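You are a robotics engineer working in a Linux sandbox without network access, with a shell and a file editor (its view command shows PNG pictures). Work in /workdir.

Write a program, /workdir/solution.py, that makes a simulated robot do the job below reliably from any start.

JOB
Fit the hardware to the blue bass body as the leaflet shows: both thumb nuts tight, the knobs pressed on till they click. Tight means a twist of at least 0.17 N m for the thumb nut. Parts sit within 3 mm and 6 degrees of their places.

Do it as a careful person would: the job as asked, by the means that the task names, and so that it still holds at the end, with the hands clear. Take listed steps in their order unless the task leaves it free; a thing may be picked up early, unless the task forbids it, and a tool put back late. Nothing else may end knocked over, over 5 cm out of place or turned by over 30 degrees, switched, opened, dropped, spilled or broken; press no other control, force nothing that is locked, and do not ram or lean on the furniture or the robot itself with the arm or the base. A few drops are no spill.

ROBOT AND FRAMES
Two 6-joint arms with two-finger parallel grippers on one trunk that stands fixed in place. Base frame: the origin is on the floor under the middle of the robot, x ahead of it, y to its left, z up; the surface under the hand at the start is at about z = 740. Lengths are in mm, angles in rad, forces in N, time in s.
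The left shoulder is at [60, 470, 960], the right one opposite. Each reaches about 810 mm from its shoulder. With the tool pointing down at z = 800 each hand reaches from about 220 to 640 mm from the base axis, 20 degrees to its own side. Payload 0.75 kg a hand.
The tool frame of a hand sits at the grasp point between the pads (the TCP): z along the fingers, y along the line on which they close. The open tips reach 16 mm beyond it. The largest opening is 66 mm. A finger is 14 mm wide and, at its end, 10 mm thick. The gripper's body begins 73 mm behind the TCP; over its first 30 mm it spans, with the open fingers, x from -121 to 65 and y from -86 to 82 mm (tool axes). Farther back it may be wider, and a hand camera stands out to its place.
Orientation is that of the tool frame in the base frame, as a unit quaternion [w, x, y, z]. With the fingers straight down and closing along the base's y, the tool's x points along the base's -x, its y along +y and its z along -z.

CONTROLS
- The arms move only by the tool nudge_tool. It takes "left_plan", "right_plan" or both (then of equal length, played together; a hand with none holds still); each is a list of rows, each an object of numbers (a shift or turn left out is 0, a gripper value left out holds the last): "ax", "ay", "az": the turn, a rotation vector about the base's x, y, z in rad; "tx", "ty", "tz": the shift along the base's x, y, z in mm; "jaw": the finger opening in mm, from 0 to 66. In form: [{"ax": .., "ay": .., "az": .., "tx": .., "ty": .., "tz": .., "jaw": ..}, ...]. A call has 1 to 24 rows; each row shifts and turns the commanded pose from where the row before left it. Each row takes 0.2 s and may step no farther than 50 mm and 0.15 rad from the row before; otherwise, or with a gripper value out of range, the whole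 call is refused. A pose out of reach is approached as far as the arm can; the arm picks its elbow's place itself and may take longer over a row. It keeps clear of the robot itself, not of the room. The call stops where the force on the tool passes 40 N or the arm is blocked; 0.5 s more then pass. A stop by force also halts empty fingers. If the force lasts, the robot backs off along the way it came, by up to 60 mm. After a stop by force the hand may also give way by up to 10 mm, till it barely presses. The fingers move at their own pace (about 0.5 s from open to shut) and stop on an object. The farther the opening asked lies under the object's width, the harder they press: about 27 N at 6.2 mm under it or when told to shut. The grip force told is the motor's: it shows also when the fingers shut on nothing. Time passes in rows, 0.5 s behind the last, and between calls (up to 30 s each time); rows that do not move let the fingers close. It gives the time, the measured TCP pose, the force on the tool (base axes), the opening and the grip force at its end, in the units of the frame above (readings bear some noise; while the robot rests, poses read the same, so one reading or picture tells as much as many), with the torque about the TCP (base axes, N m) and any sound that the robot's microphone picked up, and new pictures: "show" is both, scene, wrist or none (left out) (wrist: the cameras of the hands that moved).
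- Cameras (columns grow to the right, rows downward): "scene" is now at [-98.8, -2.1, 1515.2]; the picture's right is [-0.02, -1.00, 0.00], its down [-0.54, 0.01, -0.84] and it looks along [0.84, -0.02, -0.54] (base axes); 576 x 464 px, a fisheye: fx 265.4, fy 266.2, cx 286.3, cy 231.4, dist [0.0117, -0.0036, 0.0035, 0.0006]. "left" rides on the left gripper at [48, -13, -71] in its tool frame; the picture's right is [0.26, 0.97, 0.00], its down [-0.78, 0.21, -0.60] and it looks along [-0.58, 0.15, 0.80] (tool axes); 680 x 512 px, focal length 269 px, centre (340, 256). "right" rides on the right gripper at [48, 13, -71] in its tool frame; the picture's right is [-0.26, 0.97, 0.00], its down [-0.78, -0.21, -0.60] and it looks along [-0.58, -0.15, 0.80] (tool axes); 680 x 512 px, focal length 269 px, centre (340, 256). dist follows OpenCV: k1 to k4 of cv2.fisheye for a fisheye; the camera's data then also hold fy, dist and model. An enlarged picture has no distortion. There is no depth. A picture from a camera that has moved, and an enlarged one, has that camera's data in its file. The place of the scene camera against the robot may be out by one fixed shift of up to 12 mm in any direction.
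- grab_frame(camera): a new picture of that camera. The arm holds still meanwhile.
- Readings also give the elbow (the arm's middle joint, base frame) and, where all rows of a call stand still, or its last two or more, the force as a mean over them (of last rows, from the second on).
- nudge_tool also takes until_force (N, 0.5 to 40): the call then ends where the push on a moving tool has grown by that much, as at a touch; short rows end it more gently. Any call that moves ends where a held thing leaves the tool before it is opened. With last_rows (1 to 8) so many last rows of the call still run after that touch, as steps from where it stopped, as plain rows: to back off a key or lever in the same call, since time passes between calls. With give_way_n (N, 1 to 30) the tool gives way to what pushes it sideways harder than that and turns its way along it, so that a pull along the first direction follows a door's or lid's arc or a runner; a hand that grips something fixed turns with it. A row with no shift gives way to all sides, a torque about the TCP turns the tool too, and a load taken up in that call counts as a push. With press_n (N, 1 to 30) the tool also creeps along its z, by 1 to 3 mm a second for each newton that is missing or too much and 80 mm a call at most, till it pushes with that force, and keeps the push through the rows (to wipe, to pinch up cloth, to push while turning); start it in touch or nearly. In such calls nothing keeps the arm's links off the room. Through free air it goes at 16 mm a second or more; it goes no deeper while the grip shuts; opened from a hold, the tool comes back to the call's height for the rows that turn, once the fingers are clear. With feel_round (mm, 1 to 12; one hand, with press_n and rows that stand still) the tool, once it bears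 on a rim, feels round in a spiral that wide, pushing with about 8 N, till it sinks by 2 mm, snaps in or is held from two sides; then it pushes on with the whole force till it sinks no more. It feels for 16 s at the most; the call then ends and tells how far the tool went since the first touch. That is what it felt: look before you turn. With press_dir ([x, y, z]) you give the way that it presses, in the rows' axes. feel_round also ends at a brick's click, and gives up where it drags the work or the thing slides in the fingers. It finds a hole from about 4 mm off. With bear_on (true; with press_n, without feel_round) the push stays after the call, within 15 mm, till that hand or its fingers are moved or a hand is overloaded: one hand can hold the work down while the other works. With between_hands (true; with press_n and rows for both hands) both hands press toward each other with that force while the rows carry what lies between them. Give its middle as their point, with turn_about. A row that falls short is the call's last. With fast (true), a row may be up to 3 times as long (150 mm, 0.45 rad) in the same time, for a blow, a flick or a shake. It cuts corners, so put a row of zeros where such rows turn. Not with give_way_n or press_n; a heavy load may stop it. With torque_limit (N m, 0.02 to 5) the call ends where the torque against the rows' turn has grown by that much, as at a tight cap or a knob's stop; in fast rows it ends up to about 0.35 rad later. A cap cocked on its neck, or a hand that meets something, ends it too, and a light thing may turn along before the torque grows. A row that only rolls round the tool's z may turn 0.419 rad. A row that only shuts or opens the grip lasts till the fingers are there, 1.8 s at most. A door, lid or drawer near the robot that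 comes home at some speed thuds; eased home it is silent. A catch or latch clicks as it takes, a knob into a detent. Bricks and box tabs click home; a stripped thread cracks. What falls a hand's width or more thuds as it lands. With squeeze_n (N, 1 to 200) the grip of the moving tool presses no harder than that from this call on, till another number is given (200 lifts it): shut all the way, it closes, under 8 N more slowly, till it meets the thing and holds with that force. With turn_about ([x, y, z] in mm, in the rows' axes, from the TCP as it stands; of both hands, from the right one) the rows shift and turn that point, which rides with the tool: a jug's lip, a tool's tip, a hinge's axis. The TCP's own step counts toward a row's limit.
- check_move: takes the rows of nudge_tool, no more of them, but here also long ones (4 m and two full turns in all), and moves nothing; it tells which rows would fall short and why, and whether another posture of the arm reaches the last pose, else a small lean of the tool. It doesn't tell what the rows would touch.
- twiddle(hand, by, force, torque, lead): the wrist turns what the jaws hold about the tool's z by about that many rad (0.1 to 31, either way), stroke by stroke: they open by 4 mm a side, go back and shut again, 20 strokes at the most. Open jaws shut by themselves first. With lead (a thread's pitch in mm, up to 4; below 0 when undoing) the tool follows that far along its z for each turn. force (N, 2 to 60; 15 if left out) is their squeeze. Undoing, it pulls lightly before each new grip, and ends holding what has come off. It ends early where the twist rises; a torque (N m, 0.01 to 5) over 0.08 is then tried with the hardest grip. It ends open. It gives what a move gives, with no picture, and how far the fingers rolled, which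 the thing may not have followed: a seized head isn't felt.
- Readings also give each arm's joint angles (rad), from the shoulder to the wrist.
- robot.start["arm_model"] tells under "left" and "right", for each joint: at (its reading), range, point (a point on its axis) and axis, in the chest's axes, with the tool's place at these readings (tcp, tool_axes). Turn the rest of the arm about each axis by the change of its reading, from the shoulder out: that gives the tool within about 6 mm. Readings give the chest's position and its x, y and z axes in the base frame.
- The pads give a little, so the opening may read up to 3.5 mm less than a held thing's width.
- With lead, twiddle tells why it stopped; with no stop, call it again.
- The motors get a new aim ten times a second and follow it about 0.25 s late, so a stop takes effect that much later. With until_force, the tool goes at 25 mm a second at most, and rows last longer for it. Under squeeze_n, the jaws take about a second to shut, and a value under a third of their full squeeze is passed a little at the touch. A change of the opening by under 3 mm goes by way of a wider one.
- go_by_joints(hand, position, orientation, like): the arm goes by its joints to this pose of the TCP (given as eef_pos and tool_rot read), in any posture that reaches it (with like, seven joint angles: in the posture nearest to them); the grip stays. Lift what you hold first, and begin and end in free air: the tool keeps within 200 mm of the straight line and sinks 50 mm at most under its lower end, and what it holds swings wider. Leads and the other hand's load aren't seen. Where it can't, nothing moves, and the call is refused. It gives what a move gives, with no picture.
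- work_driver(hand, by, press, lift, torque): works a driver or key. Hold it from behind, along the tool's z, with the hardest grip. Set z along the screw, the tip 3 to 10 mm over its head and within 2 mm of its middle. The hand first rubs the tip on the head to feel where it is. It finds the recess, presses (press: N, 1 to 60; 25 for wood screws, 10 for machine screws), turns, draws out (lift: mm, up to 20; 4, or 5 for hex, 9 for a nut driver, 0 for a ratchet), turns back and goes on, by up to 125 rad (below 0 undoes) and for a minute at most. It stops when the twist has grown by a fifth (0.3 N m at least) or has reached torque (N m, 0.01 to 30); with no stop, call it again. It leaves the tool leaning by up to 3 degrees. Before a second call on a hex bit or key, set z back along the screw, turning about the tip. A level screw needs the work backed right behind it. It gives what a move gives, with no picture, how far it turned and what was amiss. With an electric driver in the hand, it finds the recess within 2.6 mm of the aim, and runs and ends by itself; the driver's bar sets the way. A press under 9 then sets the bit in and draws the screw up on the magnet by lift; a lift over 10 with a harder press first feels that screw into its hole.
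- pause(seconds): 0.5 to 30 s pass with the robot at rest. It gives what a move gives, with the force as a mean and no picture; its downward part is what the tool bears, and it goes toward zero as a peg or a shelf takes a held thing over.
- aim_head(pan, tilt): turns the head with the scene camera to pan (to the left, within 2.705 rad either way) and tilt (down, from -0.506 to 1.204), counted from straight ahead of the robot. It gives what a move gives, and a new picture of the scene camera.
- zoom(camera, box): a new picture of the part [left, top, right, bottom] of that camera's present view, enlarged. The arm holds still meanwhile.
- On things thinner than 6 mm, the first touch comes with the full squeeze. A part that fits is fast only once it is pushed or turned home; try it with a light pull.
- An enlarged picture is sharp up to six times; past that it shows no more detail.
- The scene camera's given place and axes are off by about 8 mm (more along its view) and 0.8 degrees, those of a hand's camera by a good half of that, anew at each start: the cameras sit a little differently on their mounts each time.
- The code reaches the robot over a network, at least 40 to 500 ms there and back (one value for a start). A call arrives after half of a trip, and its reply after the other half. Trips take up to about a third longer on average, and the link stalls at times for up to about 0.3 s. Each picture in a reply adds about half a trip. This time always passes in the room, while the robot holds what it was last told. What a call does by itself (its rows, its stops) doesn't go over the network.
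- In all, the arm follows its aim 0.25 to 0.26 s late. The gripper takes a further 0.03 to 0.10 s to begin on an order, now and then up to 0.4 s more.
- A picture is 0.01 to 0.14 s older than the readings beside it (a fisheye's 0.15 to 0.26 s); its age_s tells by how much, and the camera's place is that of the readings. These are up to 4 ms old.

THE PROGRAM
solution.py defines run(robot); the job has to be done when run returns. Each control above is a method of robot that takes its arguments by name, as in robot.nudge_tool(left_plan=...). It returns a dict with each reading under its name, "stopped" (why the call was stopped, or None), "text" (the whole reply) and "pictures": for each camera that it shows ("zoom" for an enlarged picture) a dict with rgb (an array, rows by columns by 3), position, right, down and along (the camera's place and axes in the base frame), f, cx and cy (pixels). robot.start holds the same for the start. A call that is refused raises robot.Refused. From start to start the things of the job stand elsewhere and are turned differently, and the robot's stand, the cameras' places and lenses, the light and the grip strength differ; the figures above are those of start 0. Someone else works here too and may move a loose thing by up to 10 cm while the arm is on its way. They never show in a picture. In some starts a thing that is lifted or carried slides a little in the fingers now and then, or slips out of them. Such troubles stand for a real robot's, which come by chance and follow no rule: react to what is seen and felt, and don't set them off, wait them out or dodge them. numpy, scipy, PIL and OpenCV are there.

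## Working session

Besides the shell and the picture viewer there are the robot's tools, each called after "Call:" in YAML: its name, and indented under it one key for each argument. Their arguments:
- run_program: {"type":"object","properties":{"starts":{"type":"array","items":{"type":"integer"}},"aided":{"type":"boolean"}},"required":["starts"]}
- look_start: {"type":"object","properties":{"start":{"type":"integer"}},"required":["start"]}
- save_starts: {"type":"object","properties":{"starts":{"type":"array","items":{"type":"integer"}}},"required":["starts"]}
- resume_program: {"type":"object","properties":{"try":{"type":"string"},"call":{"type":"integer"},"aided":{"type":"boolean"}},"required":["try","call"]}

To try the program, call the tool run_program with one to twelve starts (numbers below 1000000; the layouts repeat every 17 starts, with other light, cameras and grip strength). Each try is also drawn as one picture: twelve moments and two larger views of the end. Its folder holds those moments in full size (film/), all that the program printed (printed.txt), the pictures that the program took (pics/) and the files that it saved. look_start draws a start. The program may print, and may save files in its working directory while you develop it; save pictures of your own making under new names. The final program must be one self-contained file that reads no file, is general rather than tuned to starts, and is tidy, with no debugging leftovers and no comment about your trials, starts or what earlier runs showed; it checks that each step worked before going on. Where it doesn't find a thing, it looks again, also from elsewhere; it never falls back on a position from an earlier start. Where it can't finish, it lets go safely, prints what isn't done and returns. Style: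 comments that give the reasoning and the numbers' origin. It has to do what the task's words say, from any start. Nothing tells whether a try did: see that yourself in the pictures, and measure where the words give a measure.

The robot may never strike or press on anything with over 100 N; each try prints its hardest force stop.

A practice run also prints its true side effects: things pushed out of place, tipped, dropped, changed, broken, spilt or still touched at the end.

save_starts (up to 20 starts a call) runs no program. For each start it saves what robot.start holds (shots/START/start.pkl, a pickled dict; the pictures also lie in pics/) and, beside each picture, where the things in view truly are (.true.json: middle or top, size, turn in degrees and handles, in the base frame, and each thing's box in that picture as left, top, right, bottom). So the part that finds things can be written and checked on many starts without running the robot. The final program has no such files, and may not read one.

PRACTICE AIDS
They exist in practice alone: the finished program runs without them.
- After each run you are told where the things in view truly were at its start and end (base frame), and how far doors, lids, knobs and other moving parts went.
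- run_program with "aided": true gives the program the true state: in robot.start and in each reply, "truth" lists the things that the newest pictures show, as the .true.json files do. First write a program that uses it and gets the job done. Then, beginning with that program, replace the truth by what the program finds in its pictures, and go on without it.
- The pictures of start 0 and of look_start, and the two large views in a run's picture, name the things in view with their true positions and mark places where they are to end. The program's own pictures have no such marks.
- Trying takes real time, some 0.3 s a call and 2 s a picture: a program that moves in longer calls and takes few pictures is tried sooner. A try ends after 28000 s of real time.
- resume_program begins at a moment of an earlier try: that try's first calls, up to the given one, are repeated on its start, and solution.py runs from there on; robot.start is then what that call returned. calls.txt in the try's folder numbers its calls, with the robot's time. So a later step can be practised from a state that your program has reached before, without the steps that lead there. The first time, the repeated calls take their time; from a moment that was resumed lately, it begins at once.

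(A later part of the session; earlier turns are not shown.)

```bash
cd /workdir; ls; ls runs; wc -l src/* dev/*; cat src/10_geometry.py src/20_edges.py
```

```text
build.py
dev
mont.py
pics
runs
shots
solution.py
src
start0
truth_all.json
002_start0
003_start1
004_start1
005_start1
006_start1
007_start1
007_start19
008_start1
008_start2
008_start3
009_start1
010_start2
010_start3
011_start20
011_start37
       90 src/10_geometry.py
      281 src/20_edges.py
       63 src/30_things.py
      155 src/40_arm.py
       65 src/50_calibration.py
       86 src/60_rig.py
        0 dev/__pycache__
       84 dev/ba_body.py
      100 dev/ba_finger.py
        6 dev/body_views.pkl
       40 dev/devwrap.py
       40 dev/errfit.py
       52 dev/explore.py
       33 dev/kin0.py
       63 dev/lib.py
       48 dev/pfit.py
      733 dev/sol.py
        5 dev/t0.py
       11 dev/t1.py
       11 dev/t10.py
       16 dev/t11.py
        6 dev/t2.py
       15 dev/t3.py
       26 dev/t4.py
       16 dev/t5.py
       29 dev/t6.py
       22 dev/t7.py
       14 dev/t8.py
        9 dev/t9.py
       32 dev/t_cal.py
       27 dev/util.py
   535092 dev/views4.pkl
   535087 dev/views4b.pkl
  1058230 dev/views5.pkl
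       45 dev/x1.py
       15 dev/x2.py
       32 dev/x3.py
       71 dev/xlib.py
  2130750 total
import cv2
import numpy as np
from scipy import ndimage


# ---------------------------------------------------------------------------
# Rigid motions. A pose is a 4x4 matrix, a twist is (shift, rotation vector).
# ---------------------------------------------------------------------------

def rotation(vector):
    return cv2.Rodrigues(np.asarray(vector, float))[0]


def rotation_vector(matrix):
    return cv2.Rodrigues(np.ascontiguousarray(matrix, float))[0].ravel()


def pose(position=(0, 0, 0), axes=np.eye(3)):
    T = np.eye(4)
    T[:3, :3] = axes
    T[:3, 3] = position
    return T


def flat_pose(x=0.0, y=0.0, z=0.0, yaw=0.0):
    return pose((x, y, z), rotation((0, 0, yaw)))


def from_twist(twist):
    return pose(twist[:3], rotation(twist[3:]))


def to_twist(T):
    return np.r_[T[:3, 3], rotation_vector(T[:3, :3])]


def inverse(T):
    return pose(-T[:3, :3].T @ T[:3, 3], T[:3, :3].T)


def apply(T, points):
    return np.asarray(points, float) @ T[:3, :3].T + T[:3, 3]


def raised(T, height):
    return flat_pose(z=height) @ T


def adjoint(T):
    """Takes a small twist from the frame of T to the frame that T is given in."""
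    R = T[:3, :3]
    return np.block([[R, np.cross(T[:3, 3], R.T).T], [np.zeros((3, 3)), R]])


def yaw_of(T):
    return np.arctan2(T[1, 0], T[0, 0])


def tilt_of(T):
    """Angle in degrees between the z axis of T and the vertical."""
    return np.degrees(np.arccos(np.clip(T[2, 2], -1, 1)))


def wrap(angle, period=2 * np.pi):
    return (angle + period / 2) % period - period / 2


def unit(v):
    return v / (np.linalg.norm(v, axis=-1, keepdims=True) + 1e-12)


def spread(mm, degrees):
    """Covariance of a twist from standard deviations of its shift and its turn."""
    return np.diag(np.r_[np.broadcast_to(mm, 3), np.radians(np.broadcast_to(degrees, 3))] ** 2.0)


def quaternion_axes(quaternion):
    w, *v = unit(np.asarray(quaternion, float))
    return rotation(unit(np.array(v)) * 2 * np.arctan2(np.linalg.norm(v), w))


def tool_axes(yaw, tilt=0.0):
    """Fingers down, the hand's camera behind them as seen along `yaw`; a positive tilt
    swings the fingertips ahead about the closing line, which stays level."""
    return rotation((0, 0, yaw)) @ rotation((0, -tilt, 0)) @ np.diag([-1.0, 1, -1])


def corners(xs, ys, zs):
    return np.array([(x, y, z) for x in xs for y in ys for z in zs], float)


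# ---------------------------------------------------------------------------
# Pictures, and fitting the edges of a known shape to them
# ---------------------------------------------------------------------------

# Signed edge detectors: weights on the steps of log red, green and blue from the
# outside of an outline to its inside. ANY takes a step of whatever colour.
ANY = (0.0, 0.0, 0.0)
DARKER = (-0.58, -0.58, -0.58)
LIGHTER = (0.58, 0.58, 0.58)
WARMER = (0.7, 0.0, -0.7)


def picture_pose(picture):
    axes = np.stack([picture["right"], picture["down"], picture["along"]], 1)
    u, _, vt = np.linalg.svd(axes)
    return pose(picture["position"], u @ vt)


class View:
    """An undistorted picture, the pose of its camera and the pixels that are not hidden."""

    def __init__(self, picture, camera):
        self.rgb = np.ascontiguousarray(picture["rgb"])
        self.f = float(picture["f"])
        self.centre = np.array([picture["cx"], picture["cy"]], float)
        self.camera = camera
        self.smooth = cv2.GaussianBlur(self.rgb.astype(np.float32), (0, 0), 0.7)
        self.open = np.zeros(self.rgb.shape[:2], np.uint8)
        self.open[2:-2, 2:-2] = 1

    def project(self, points):
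        """Pixel coordinates (whole numbers at the pixels' middles) and depths."""
        local = apply(inverse(self.camera), points)
        depth = local[..., 2]
        return self.centre - 0.5 + self.f * local[..., :2] / np.maximum(depth, 1)[..., None], depth

    def on_level(self, pixels, z):
        """Where the rays through these pixels meet the level z."""
        plane = (np.asarray(pixels, float) - self.centre + 0.5) / self.f
        rays = np.concatenate([plane, np.ones_like(plane[..., :1])], -1) @ self.camera[:3, :3].T
        eye = self.camera[:3, 3]
        return eye + rays * ((z - eye[2]) / np.minimum(rays[..., 2], -1e-3))[..., None]

    def cover(self, image, points, margin=0):
        """Clears in `image` what the convex hull of the points covers."""
        pixels, depth = self.project(points)
        if (depth > 1).sum() >= 3:
            hull = cv2.convexHull(np.clip(pixels[depth > 1], -2e4, 2e4).round().astype(np.int32))
            cv2.fillConvexPoly(image, hull, 0)
            if margin >= 1:
                cv2.polylines(image, [hull], True, 0, int(2 * margin))

    def hide(self, points, margin=0):
        self.cover(self.open, points, margin)

    def shows(self, points):
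        pixels, depth = self.project(points)
        return (depth > 1) & (sample(self.open, pixels, cv2.INTER_NEAREST) > 0)


def sample(image, pixels, how=cv2.INTER_LINEAR):
    """Values of the image at pixels of any array shape; zero outside."""
    flat = np.clip(pixels, -1e4, 1e4).astype(np.float32).reshape(-1, 2)
    if not len(flat):
        return np.zeros(pixels.shape[:-1] + image.shape[2:], image.dtype)
    grid = np.pad(flat, ((0, -len(flat) % 256), (0, 0))).reshape(-1, 256, 2)
    values = cv2.remap(image, grid, None, how).reshape((-1,) + image.shape[2:])
    return values[:len(flat)].reshape(pixels.shape[:-1] + image.shape[2:])


def segment(a, b, inward, detector=ANY, step=1.5):
    """Edge samples along a straight line: rows of point, direction, inward, detector."""
    a, b = np.array(a, float), np.array(b, float)
    count = max(2, round(np.linalg.norm(b - a) / step))
    points = a + (np.arange(count)[:, None] + 0.5) / count * (b - a)
    return np.c_[points, np.tile(np.r_[unit(b - a), inward, detector], (count, 1))]


def rectangle(x, y, z, length, width, detector=ANY, step=1.5):
    """Edge samples round a level rectangle, its very corners left out."""
    a, b, rows = length / 2, width / 2, []
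    for s in (-1, 1):
        rows.append(segment((x + s * a, y - b + 0.5, z), (x + s * a, y + b - 0.5, z), (-s, 0, 0), detector, step))
        rows.append(segment((x - a + 0.5, y + s * b, z), (x + a - 0.5, y + s * b, z), (0, -s, 0), detector, step))
    return np.vstack(rows)


def ring(x, y, z, radius, count=24):
    angle = np.arange(count) * 2 * np.pi / count
    return np.c_[x + radius * np.cos(angle), y + radius * np.sin(angle), np.full(count, float(z))]


def circle(x, y, z, radius, detector=ANY, count=16):
    points = ring(x, y, z, radius, count)
    inward = unit([x, y, z] - points)
    return np.c_[points, np.cross(inward, (0, 0, 1)), inward, np.tile(detector, (count, 1))]


def turned(profile, x=0.0, y=0.0, count=48):
    """Vertices of a convex solid of revolution from (radius, z) pairs."""
    return np.vstack([ring(x, y, z, radius, count) for radius, z in profile])


def block(xs, ys, zs, rounding=0.0):
    """Vertices of a box whose edges are rounded."""
    if not rounding:
        return corners(xs, ys, zs)
    inner = corners(*[(low + rounding, high - rounding) for low, high in (xs, ys, zs)])
    ball = unit(corners((0, 0.4, 1), (0, 0.4, 1), (0, 0.4, 1))[1:])
    return np.vstack([c + rounding * ball * np.sign(c - inner.mean(0)) for c in inner])


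class Shape:
    """Convex pieces, which give the outline from any side, and marks on faces that look up."""

    def __init__(self, pieces=(), marks=(), step=1.5, screens=()):
        self.pieces = list(pieces)
        self.marks = np.vstack(marks) if len(marks) else np.zeros((0, 12))
        self.step = step
        self.screens = list(screens)

    def edges(self, view, T):
        """The edge samples that the view can show with the shape at T."""
        eye = apply(inverse(T), view.camera[:3, 3])
        pixels = [view.project(apply(T, piece))[0].astype(np.float32) for piece in self.pieces + self.screens]
        orders = [cv2.convexHull(p, returnPoints=False).ravel() for p in pixels]
        hulls = [p[order] for p, order in zip(pixels, orders)]
        rows = [self.marks[self.marks[:, 2] < eye[2]] if self.pieces else self.marks]
        for k, piece in enumerate(self.pieces + self.screens):
            # Only a piece that stands above a mark can hide it.
            marks = rows[0]
            covered = within(hulls[k], view.project(apply(T, marks[:, :3]))[0], 2)
            rows[0] = marks[~(covered & (marks[:, 2] < piece[:, 2].max() - 1))]
        for k, piece in enumerate(self.pieces):
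            outline = self.outline(piece[orders[k]], piece.mean(0), eye)
            for other in hulls[:k] + hulls[k + 1:]:
                outline = outline[~within(other, view.project(apply(T, outline[:, :3]))[0], 2)]
            rows.append(outline)
        rows = np.vstack(rows)
        return rows[view.shows(apply(T, rows[:, :3]))]

    def outline(self, loop, middle, eye):
        sides = np.roll(loop, -1, 0) - loop
        sight = unit(loop - eye)
        lengths = np.linalg.norm(np.cross(sides, sight), axis=1) + 1e-9
        ends = np.cumsum(lengths)
        along = np.arange(self.step / 2, ends[-1], self.step)
        k = np.searchsorted(ends, along)
        points = loop[k] + sides[k] * (1 - (ends[k] - along) / lengths[k])[:, None]
        inward = unit(np.cross(sides[k], sight[k]))
        inward *= np.sign(((middle - points) * inward).sum(1))[:, None]
        return np.c_[points, unit(sides[k]), inward, np.zeros_like(points)]


def within(hull, pixels, margin):
    """Which pixels lie in a convex polygon or within the margin of it."""
    sides = unit(np.roll(hull, -1, 0) - hull)
    outward = np.c_[sides[:, 1], -sides[:, 0]]
    outward *= np.sign(((hull - hull.mean(0)) * outward).sum())
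    return (pixels @ outward.T - (hull * outward).sum(1) < margin).all(1)


class Profiles:
    """Colour profiles across the expected edges, and how each edge moves with the pose."""

    def __init__(self, views, shape, T, cov, most=70):
        parts = [self.lay_out(view, shape.edges(view, T), T) for view in views]
        self.rows, self.pixels, self.normals, self.J = (np.concatenate(column) for column in zip(*parts))
        self.view_of = np.concatenate([np.full(len(part[0]), k) for k, part in enumerate(parts)])
        self.count = len(self.rows)
        if not self.count:
            return
        self.sigma = np.sqrt(np.einsum("ij,jk,ik->i", self.J, cov, self.J))
        self.reach = int(np.clip(3.2 * np.percentile(self.sigma, 90) + 4, 6, most))
        offsets = np.arange(-self.reach, self.reach + 1.0)
        colours, shown = [], []
        for view, (_, pixels, normals, _) in zip(views, parts):
            line = pixels[:, None] + offsets[:, None] * normals[:, None]
            aside = 1.2 * normals[:, None, ::-1] * (1, -1)
            colours.append(sum(sample(view.smooth, line + k * aside) for k in (-1, 0, 1)) / 3)
            shown.append(sample(view.open, line, cv2.INTER_NEAREST))
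        self.colours = np.concatenate(colours)
        # Steps of the logarithm count alike in light and shade; the 12 grey levels
        # keep the grain of the darkest parts from counting as edges.
        steps = np.gradient(np.log(self.colours + 12), axis=1)
        detector = self.rows[:, 9:]
        signed = np.einsum("isc,ic->is", steps, detector)
        strength = np.where(detector.any(1)[:, None], np.maximum(signed, 0), np.linalg.norm(steps, axis=2))
        self.strength = strength * ndimage.minimum_filter1d(np.concatenate(shown), 3, axis=1)

    @staticmethod
    def lay_out(view, rows, T):
        points = rows[:, :3]

        def shift(direction):
            return (view.project(apply(T, points + 0.01 * direction))[0] - pixels) / 0.01

        pixels = view.project(apply(T, points))[0]
        normals = unit(shift(rows[:, 3:6]))[:, ::-1] * (1, -1)
        normals *= np.where((shift(rows[:, 6:9]) * normals).sum(1) < 0, -1, 1)[:, None]
        by_shift = np.stack([(shift(axis) * normals).sum(1) for axis in np.eye(3)], 1)
        return rows, pixels, normals, np.c_[by_shift, np.cross(points, by_shift)]

    def search(self, cov, rng):
        """The twist within the covariance that lays most samples on edges: a swarm of
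        guesses, thinned and drawn tighter as the edges are sharpened."""
        response = (self.strength / (self.strength + 0.08)).astype(np.float32)
        root = np.linalg.cholesky(cov)
        pick = np.arange(0, self.count, max(1, self.count // 160))
        response, moves = response[pick], (self.J[pick] @ root).astype(np.float32)
        swarm = 1.3 * rng.standard_normal((3000, 6)).astype(np.float32)
        scale = 0.3
        while True:
            blur = scale * np.median(self.sigma)
            widened = ndimage.maximum_filter1d(response, 2 * int(blur / 2) + 1, axis=1)
            widened = np.pad(ndimage.gaussian_filter1d(widened, max(0.5, blur / 2), axis=1), ((0, 0), (1, 1)))
            index = np.clip(np.rint(swarm @ moves.T) + self.reach + 1, 0, 2 * self.reach + 2).astype(np.intp)
            score = widened[np.arange(len(pick)), index].mean(1) - 0.002 * (swarm ** 2).sum(1)
            swarm = swarm[np.argsort(-score)[:50]]
            if blur < 0.6:
                return root @ swarm[0]
            swarm = np.repeat(swarm, 24, 0) + scale * rng.standard_normal((1200, 6)).astype(np.float32)
            scale *= 0.65

    def nearest_edges(self, window):
        """Offset in pixels to the best edge near each sample, and whether there is one."""
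        offsets = np.arange(-self.reach, self.reach + 1.0)
        strength, rows = self.strength, np.arange(self.count)
        peaks = strength * (strength >= ndimage.maximum_filter1d(strength, 3, axis=1))
        worth = peaks / (peaks + 0.15) * np.exp(-0.5 * (offsets / window) ** 2)
        k = worth[:, 3:-3].argmax(1) + 3
        # The logarithm draws an edge toward its dark side, so its place is taken from the
        # plain colours: it lies where they have gone half of their way.
        local = self.colours[rows[:, None], k[:, None] + np.arange(-3, 4)]
        steps = np.diff(local, axis=1)
        way = unit(local[:, 5] - local[:, 1])
        weight = np.maximum(np.einsum("isc,ic->is", steps, way), 0) ** 2 + 1e-9
        found = offsets[k] + weight @ (np.arange(6) - 2.5) / weight.sum(1)
        return found, peaks[rows, k] > 0.035


class Fit:
    """Pose of a shape that best explains the edges in some views, given a guess and its
    covariance (a twist in the shape's frame). `support` is the share of the visible edge
    samples that found an edge; `information` and `pull` are the normal equations."""

    PIXEL_NOISE = 0.8  # generous, as the errors along one edge are not independent

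    def __init__(self, views, shape, guess, cov):
        self.T, self.cov, self.support, self.count = guess, cov, 0.0, 0
        rng = np.random.default_rng(0)
        for share in (1.0, 0.06):
            profiles = Profiles(views, shape, self.T, share * cov)
            if profiles.count < 12:
                return
            if np.median(profiles.sigma) > 1.0:
                self.T = self.T @ from_twist(profiles.search(share * cov, rng))
        prior = np.linalg.inv(cov)
        for window in (2.5, 1.8, 1.4, 1.2):
            profiles = Profiles(views, shape, self.T, 0 * cov)
            if profiles.count < 12:
                return
            offsets, found = profiles.nearest_edges(window)
            J, step = profiles.J, np.zeros(6)
            astray = to_twist(inverse(guess) @ self.T)
            for _ in range(4):
                misfit = offsets - J @ step
                weight = found / (1 + (misfit / (0.5 * window)) ** 2) ** 2 / self.PIXEL_NOISE ** 2
                self.information = (J.T * weight) @ J
                step = np.linalg.solve(self.information + prior, J.T @ (weight * offsets) - prior @ astray)
            self.T = self.T @ from_twist(step)
        misfit = offsets - J @ step
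        self.pull = J.T @ (weight * misfit)
        self.cov = np.linalg.inv(self.information + prior)
        self.profiles, self.misfit = profiles, misfit
        self.matched = found & (abs(misfit) < 1.3)
        self.support, self.count = self.matched.mean(), int(self.matched.sum())
        astray += step
        self.surprise = np.sqrt(astray @ prior @ astray)
wc: dev/__pycache__: Is a directory
```

```bash
cd /workdir; cat src/30_things.py src/40_arm.py
```

```text
# ---------------------------------------------------------------------------
# What the hand, the body and the parts look like (mm, measured in enlarged pictures)
# ---------------------------------------------------------------------------

TIP = 16.0  # the fingertips reach this far beyond the TCP


def finger_edges(width):
    """The three straight edges that outline each fingertip in the hand's own camera."""
    lines = [((-0.4, -0.1, TIP), (7.0, -0.1, TIP), (0, 1, -1)),
             ((8.14, 2.22, TIP - 1), (11.24, 8.58, TIP - 16), (0, -1, 0)),
             ((-1.78, 0.0, TIP - 1), (-17.58, 4.45, TIP - 45), (0, 1, 0))]
    rows = np.vstack([segment(a, b, inward, DARKER, step) for (a, b, inward), step in zip(lines, (0.7, 1.0, 2.5))])
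    rows[:, 1] += width / 2
    return Shape(marks=[rows, rows * np.r_[np.tile((1, -1, 1), 3), 1, 1, 1]])


def finger_pieces(width):
    """Convex pieces that cover the fingers as the hand's camera sees them."""
    tip = [(-1.6, -0.2, TIP), (8.4, -0.2, TIP), (8.2, 2, TIP), (-1.6, 2, TIP)]
    blade = tip + [(13.5, 2.4, -10), (13.5, 13, -10), (-11, 13, -10), (-29, 7.4, -60), (-29, 34, -60), (13, 7.4, -60)]
    knuckle = [(13, 3, -12), (14.5, 14, -10), (23, 6, -36), (23, 36, -30), (20, 60, -55), (23, 8, -58), (-29, 8, -58), (-29, 60, -58)]
    return [(np.array(piece, float) + (0, width / 2, 0)) * (1, side, 1) for piece in (blade, knuckle) for side in (1, -1)]


# The body's frame: the origin is on its face, amid the pocket of the rear pickup; x points
# across the strings to the controls, y toward the neck. Pockets: x, y, size in x, size in y.
POCKETS = {"rear": (0, 0, 90.5, 39.6), "front": (0, 90, 90.5, 39.6),
           "controls": (100, 8, 25.55, 95.4), "battery": (100, -69.6, 27.85, 50.85)}
BODY_HEIGHT = 42.0


def pocket_edges(names):
    return Shape(marks=[rectangle(x, y, 0, a, b, WARMER, 2.5) for x, y, a, b in map(POCKETS.get, names)])


BODY_OUTLINE = np.array([
    (0, -140), (50, -140), (100, -131), (135, -105), (155, -70), (162, -30), (158, 5), (140, 50), (118, 92),
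    (111, 122), (118, 165), (127, 208), (122, 240), (108, 252), (94, 240), (82, 206), (65, 194), (48, 202),
    (36, 214), (30, 230), (-32, 237), (-55, 234), (-73, 244), (-83, 268), (-86, 305), (-94, 327), (-106, 332),
    (-120, 320), (-131, 280), (-131, 222), (-114, 165), (-107, 130), (-114, 92), (-140, 42), (-156, 5),
    (-160, -25), (-152, -65), (-128, -103), (-90, -127), (-50, -137)], float)
NECK_POCKET = (0, 192, 64, 80)
STUDS = [(-55, -76), (55, -76)]
PINS = [(-82, 27), (-82, 63)]

BRIDGE = Shape(
    [block((-68, 68), (-31.6, 24.4), (0, 4), 0.5), block((-39, 39), (-31.6, -27.6), (3, 15), 0.7)],
    [circle(x, 0, 4, 3.8, count=20) for x in (-55, 55)]
    + [segment((-38, y, 7), (38, y, 7), (0, 1, 0), step=3) for y in (-14.5, -11.7, 11.7, 14.5)]
    + [segment((x + d, -10, 7), (x + d, 10, 7), (1, 0, 0), step=3) for x in (-38, -19, 0, 19, 38) for d in (-1, 1)])
NUT = Shape([turned([(12, 4.4), (12, 14), (11, 15)])], [circle(0, 0, 15, 3.3, DARKER)], 1.0)
SADDLE = Shape([block((-11, 11), (-7.5, 7.5), (0, 15), 1)],
               [segment((-9, y, 15), (9, y, 15), (0, -y, 0), DARKER, 1) for y in (-1, 1)], 1.0)
PICKUP = Shape([block((-44.5, 44.5), (-19, 19), (0, 25), 3)],
               [circle(x, y, 25, 3.67, LIGHTER, 12) for x in (-28.5, -9.5, 9.5, 28.5) for y in (-8, 8)], 2.0)
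REST = Shape([block((-30, 30), (-8, 8), (0, 15), 0.4)], [circle(x, 0, 15, 3, DARKER) for x in (-18, 18)])
BATTERY = Shape([block((-24.2, 21.2), (-13, 13), (0, 17), 1.5)],
                [segment((9, -11, 17), (9, 11, 17), (1, 0, 0), LIGHTER, 1)])
PLATE = Shape([np.vstack([turned([(19.8, 13.5), (19.8, 16)], x) for x in (-35, 95)])]
              + [turned([(3, 18.5), (3, 30.2), (2.2, 31)], x, count=16) for x in (-35, 0, 35)])
KNOB = Shape([turned([(9.85, 0), (9.85, 15), (8.45, 17.3), (5.5, 18.5), (0, 19)])], step=0.8)

# ---------------------------------------------------------------------------
# One arm: kinematics, calibration and motion
# ---------------------------------------------------------------------------

JOINTS = [0, 1, 3, 4, 5, 6]  # the readings list seven joints, of which the third is fixed


class Arm:
    """Joint angles are always those of the readings. The arm truly stands at these plus
    `offsets`, and its camera sits at `mount` in the tool's frame; both are calibrated."""

    SCATTER = np.array([0.6, 2.0, 1.2, 0.6, 0.6, 0.6]) / 1000

    def __init__(self, side, start):
        self.side = side
        model = start["arm_model"][side]
        chest = np.array(start["chest position"], float)
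        self.rest = np.array(model["at"])[JOINTS]
        self.limits = np.array(model["range"])[JOINTS]
        self.pivots = np.array(model["point"])[JOINTS] + chest
        self.axes = unit(np.array(model["axis"])[JOINTS])
        u, _, vt = np.linalg.svd(np.array(model["tool_axes"]).T)
        self.rest_tool = pose(np.array(model["tcp"]) + chest, u @ vt)
        self.shoulder = self.pivots[1]
        self.offsets = np.zeros(6)
        self.read(start)
        self.given_mount = inverse(self.chain(self.q)[0]) @ picture_pose(start["pictures"][side])
        self.mount = self.given_mount
        self.command = self.chain(self.q)[0]
        self.lag = np.zeros(6)
        self.lead = np.zeros(6)

    def chain(self, q):
        """The tool's pose by the model, and each joint's axis and a point on it."""
        R, t = np.eye(3), np.zeros(3)
        axes, pivots = np.empty((6, 3)), np.empty((6, 3))
        for j in range(6):
            axes[j], pivots[j] = R @ self.axes[j], R @ self.pivots[j] + t
            R = R @ rotation(self.axes[j] * (q[j] - self.rest[j]))
            t = pivots[j] - R @ self.pivots[j]
        return pose(t, R) @ self.rest_tool, axes, pivots

    def jacobian(self, q):
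        T, axes, pivots = self.chain(q)
        return T, np.vstack([np.cross(axes, T[:3, 3] - pivots).T, axes.T])

    def tool(self, q=None):
        """Where the tool truly is."""
        return self.chain((self.q if q is None else q) + self.offsets)[0]

    def converge(self, T, q):
        """Joint angles of the plain model for the pose T, or None (Newton's method)."""
        for _ in range(40):
            now, J = self.jacobian(q)
            error = np.r_[T[:3, 3] - now[:3, 3], rotation_vector(T[:3, :3] @ now[:3, :3].T)]
            if abs(error[:3]).max() < 0.005 and abs(error[3:]).max() < 3e-5:
                return q
            step = np.linalg.lstsq(J, error, rcond=None)[0]
            q = q + step * min(1, 0.5 / abs(step).max())
            q[2] = max(q[2], 0.3)  # the elbow stays up
        return None

    def joints_for(self, T, near=None):
        """Joint angles that truly bring the tool to T, or None if it is out of easy reach."""
        upper, fore = np.linalg.norm(self.pivots[[2, 4]] - self.pivots[[1, 2]], axis=1)
        wrist = apply(T, apply(inverse(self.rest_tool), self.pivots[4])) - self.shoulder
        if np.linalg.norm(wrist) > 0.985 * (upper + fore):
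            return None
        if near is None:
            rest = self.pivots[4] - self.shoulder
            swing = wrap(np.arctan2(wrist[1], wrist[0]) - np.arctan2(rest[1], rest[0]))
            near = np.array([self.rest[0] + swing * self.axes[0, 2], 0.4, 1.4, 0, 1.2, self.rest[5]])
            now, axes, _ = self.chain(near)
            across = T[:3, 1] - axes[5] * (T[:3, 1] @ axes[5])
            near[5] += np.arctan2(np.cross(now[:3, 1], across) @ axes[5], now[:3, 1] @ across)
        q = self.converge(T, near + self.offsets)
        if q is None:
            return None
        q = wrap(q - self.offsets)
        # Clear of the joints' ends, and of the straight wrist, where two joints line up.
        inside = (q > self.limits[:, 0] + 0.12).all() and (q < self.limits[:, 1] - 0.12).all()
        return q if inside and q[4] > 0.3 and abs(q[3]) < 1.4 else None

    def read(self, reply):
        """Takes in a reply. The joint readings are rounded to 0.001 rad (0.5 mm at the
        tool), so they are sharpened with the tool's position, which comes to 0.1 mm."""
        q = np.array(reply[self.side + "_joint angles"])[JOINTS]
        T, J = self.jacobian(q)
        axes = quaternion_axes(reply[self.side + "_tool_rot"])
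        error = np.r_[reply[self.side + "_eef_pos"] - T[:3, 3], rotation_vector(axes @ T[:3, :3].T)]
        weight = np.repeat([1 / 0.05, 1 / 0.0007], 3)
        rows = np.vstack([J * weight[:, None], np.eye(6) / 0.0004])
        self.q = q + np.linalg.lstsq(rows, np.r_[error * weight, np.zeros(6)], rcond=None)[0]
        self.width = reply[self.side + "_gripper_width"]
        self.grip = reply[self.side + "_grasp_force"]

    def joints_at(self, picture):
        """The joint angles at which a picture was taken, from its camera's stated pose."""
        q = self.converge(picture_pose(picture) @ inverse(self.given_mount), self.q)
        return self.q if q is None else q

    def friction(self, q):
        """How far each joint trails its command (rad); measured in free air. The shoulder's
        share grows with the load on it, so with the tool's distance."""
        reach = np.linalg.norm(self.chain(q)[2][4, :2] - self.shoulder[:2])
        return np.array([2.5, 3 + 0.0245 * reach, 5.5, 2.8, 2.5, 2.5]) / 1000

    def learn_lag(self, before):
        """`lead` is how far the command lies ahead of each joint; `lag` is the lead at which
        a joint would feel no pull, as gravity shifts it with the posture. A joint that has
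        just moved rests at the rim of its friction; one that hasn't, anywhere within."""
        commanded = self.converge(self.command, self.q + self.lead)
        if commanded is None:
            return
        self.lead = commanded - self.q
        friction, moved = self.friction(self.q), self.q - before
        inside = np.clip(self.lag, self.lead - friction, self.lead + friction)
        self.lag = np.where(abs(moved) > 0.002, self.lead - np.sign(moved) * friction, inside)

    def command_for(self, q, before):
        """The commanded pose that makes the joints go from `before` to q."""
        way = np.clip((q - before) / 0.001, -1, 1)
        return self.chain(q + self.lag + way * self.friction(q))[0]

    def correction(self, T, point, tolerance):
        """Joint angles that bring a point of the tool nearer to where it is at T. A joint
        that is set going stops a little at random, so only those are used that gain more
        than they scatter: for the last fraction of a millimetre, those of the wrist."""
        now, axes, pivots = self.chain(self.q + self.offsets)
        J = np.vstack([np.cross(axes, apply(now, point) - pivots).T, axes.T]) / tolerance[:, None]
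        error = self.error(T, point) / tolerance
        best = (np.inf, None)
        for choice in range(64):
            used = choice >> np.arange(6) & 1
            step = np.linalg.solve((J * used).T @ (J * used) + 0.01 * np.eye(6), (J * used).T @ error)
            cost = np.sum((error - J @ step) ** 2) + np.sum((J * used * self.SCATTER) ** 2)
            best = min(best, (cost, choice, step))
        return self.q + best[2]

    def error(self, T, point):
        """What a point of the tool, and its turn, still lack of the pose T (base axes)."""
        now = self.tool()
        return np.r_[apply(T, point) - apply(now, point), rotation_vector(T[:3, :3] @ now[:3, :3].T)]

    def rows_to(self, commands):
        """The rows of nudge_tool that lead through these commanded poses."""
        rows = []
        for T in commands:
            change = np.r_[T[:3, 3] - self.command[:3, 3], rotation_vector(T[:3, :3] @ self.command[:3, :3].T)]
            count = int(max(1, np.ceil(np.linalg.norm(change[:3]) / 48), np.ceil(np.linalg.norm(change[3:]) / 0.145)))
            rows += [dict(zip(("tx", "ty", "tz", "ax", "ay", "az"), map(float, change / count))) for _ in range(count)]
            self.command = T
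        return rows
```

```bash
cd /workdir; cat src/50_calibration.py src/60_rig.py
```

```text
# ---------------------------------------------------------------------------
# Self-calibration
# ---------------------------------------------------------------------------

class Calibration:
    """Estimates, from all fits of the body's pockets and of the fingertips so far, the
    body's pose and for each arm its joint offsets and the seat of its camera."""

    # The tool is read 2 to 6 degrees off, and a camera sits about 4 mm and 0.4 degrees off.
    ARM_SPREAD = np.r_[np.radians([1.5, 1.0, 1.0, 2.5, 2.5, 2.5]), [4.5] * 3, np.radians([0.5] * 3)]
    BODY_SPREAD = np.r_[15, 15, 4, 1e-4, 1e-4, np.radians(3)]  # it lies flat on the bench
    # What the model leaves unexplained in one picture of the body, or of the fingers.
    BODY_SLACK = spread(0.2, 0.08)
    FINGER_SLACK = spread(0.12, 0.15)

    def __init__(self, arms, body):
        self.arms = list(arms)
        self.body = self.first_body = body
        self.sigma = np.r_[self.BODY_SPREAD, self.ARM_SPREAD, self.ARM_SPREAD]
        self.state = np.zeros(len(self.sigma))
        self.cov = np.diag(self.sigma ** 2)
        self.sightings = []

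    def expect(self, arm, q):
        """The body's pose in the camera's frame at the joint angles q (the tool's pose if q
        is None), and how that twists with the state."""
        H = np.zeros((6, len(self.state)))
        k = 6 + 12 * self.arms.index(arm)
        if q is None:
            seen = inverse(arm.mount)
        else:
            tool, axes, pivots = arm.chain(q + arm.offsets)
            seen = inverse(tool @ arm.mount) @ self.body
            H[:, :6] = np.eye(6)
            H[:, k:k + 6] = -adjoint(inverse(self.body)) @ np.vstack([np.cross(pivots, axes).T, axes.T])
        H[:, k + 6:k + 12] = -adjoint(inverse(seen))
        return seen, H

    def uncertainty(self, arm, q):
        H = self.expect(arm, q)[1]
        return H @ self.cov @ H.T + 9 * (self.FINGER_SLACK if q is None else self.BODY_SLACK)

    def add(self, arm, q, camera, fit):
        soften = np.linalg.inv(np.eye(6) + fit.information @ (self.FINGER_SLACK if q is None else self.BODY_SLACK))
        self.sightings.append((arm, q, inverse(camera) @ fit.T, soften @ fit.information, soften @ fit.pull))
        for _ in range(3):
            self.improve()

    def improve(self):
        """One Gauss-Newton step; sightings that disagree with the rest count less."""
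        normal, pull = np.diag(self.sigma ** -2), -self.state / self.sigma ** 2
        for n, (arm, q, seen, information, own_pull) in enumerate(self.sightings):
            expected, H = self.expect(arm, q)
            error = to_twist(inverse(seen) @ expected)
            weight = 1.0 if n == len(self.sightings) - 1 else 1 / (1 + error @ information @ error / 30)
            normal += weight * H.T @ information @ H
            pull += weight * H.T @ (own_pull - information @ error)
        self.cov = np.linalg.inv(normal)
        self.state += self.cov @ pull
        self.body = self.first_body @ from_twist(self.state[:6])
        for arm, values in zip(self.arms, self.state[6:].reshape(2, 12)):
            arm.offsets = values[:6].copy()
            arm.mount = arm.given_mount @ from_twist(values[6:])



# ---------------------------------------------------------------------------
# The robot: moving, gripping and looking
# ---------------------------------------------------------------------------

OPEN = 66.0
TCP = np.zeros(3)


def tolerance(across, along, degrees):
    return np.r_[across, across, along, np.radians([degrees] * 3)]


class Trouble(Exception):
    """A step went wrong in a way that a new attempt may mend."""


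class Rig:
    def __init__(self, robot):
        self.robot = robot
        self.left, self.right = self.arms = [Arm(side, robot.start) for side in ("left", "right")]

    def call(self, control, **arguments):
        reply = getattr(self.robot, control)(**arguments)
        if "left_eef_pos" in reply:
            for arm in self.arms:
                arm.read(reply)
        return reply

    def play(self, arm, rows, **options):
        for k in range(0, len(rows), 24):
            reply = self.call("nudge_tool", **{arm.side + "_plan": rows[k:k + 24]}, **options)
            if reply["stopped"] and not options:
                arm.command = arm.chain(arm.q)[0]
                raise Trouble(reply["stopped"])
        return reply

    def follow(self, arm, path, jaw=None, learn=True):
        """Moves through a list of joint angles."""
        commands, before = [], arm.q
        for q in path:
            count = int(abs(q - before).max() / 0.11) + 1
            commands += [arm.command_for(before + (q - before) * (k + 1) / count, before) for k in range(count)]
            last, before = before, q
        rows = arm.rows_to(commands)
        if jaw is not None:
            rows[0]["jaw"] = float(jaw)
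        reply = self.play(arm, rows)
        if learn:
            arm.learn_lag(last)
        return reply

    def settle(self, arm, T, within, point=TCP):
        for _ in range(10):
            if (abs(arm.error(T, point)) < within).all():
                return True
            self.follow(arm, [arm.correction(T, point, within)])
        return False

    def set_jaw(self, arm, width, **options):
        return self.play(arm, [{"jaw": float(width)}, {}, {}], **options)

    def look(self, arm, points=None, margin=8):
        """A view from the hand's camera, enlarged round the points if there are any."""
        if points is None:
            picture = self.call("grab_frame", camera=arm.side)["pictures"][arm.side]
        else:
            whole = View(self.robot.start["pictures"][arm.side], arm.tool() @ arm.mount)
            pixels, depth = whole.project(points)
            full = np.array(whole.open.shape[::-1], float)
            low, high = np.clip(pixels.min(0), 0, full), np.clip(pixels.max(0), 0, full)
            size = full * np.clip(((high - low + 2 * margin * whole.f / depth.mean()) / full).max(), 1 / 6, 0.95)
            corner = np.clip((low + high - size) / 2, 0, full - size)
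            box = [int(v) for v in np.r_[corner, corner + size]]
            picture = self.call("zoom", camera=arm.side, box=box)["pictures"]["zoom"]
        q = arm.joints_at(picture)
        view = View(picture, arm.tool(q) @ arm.mount)
        view.q = q
        return view

    @staticmethod
    def hide_fingers(arm, view):
        for piece in finger_pieces(arm.width):
            view.hide(apply(arm.tool(view.q), piece), 2 + 0.003 * view.f)
        return view
```

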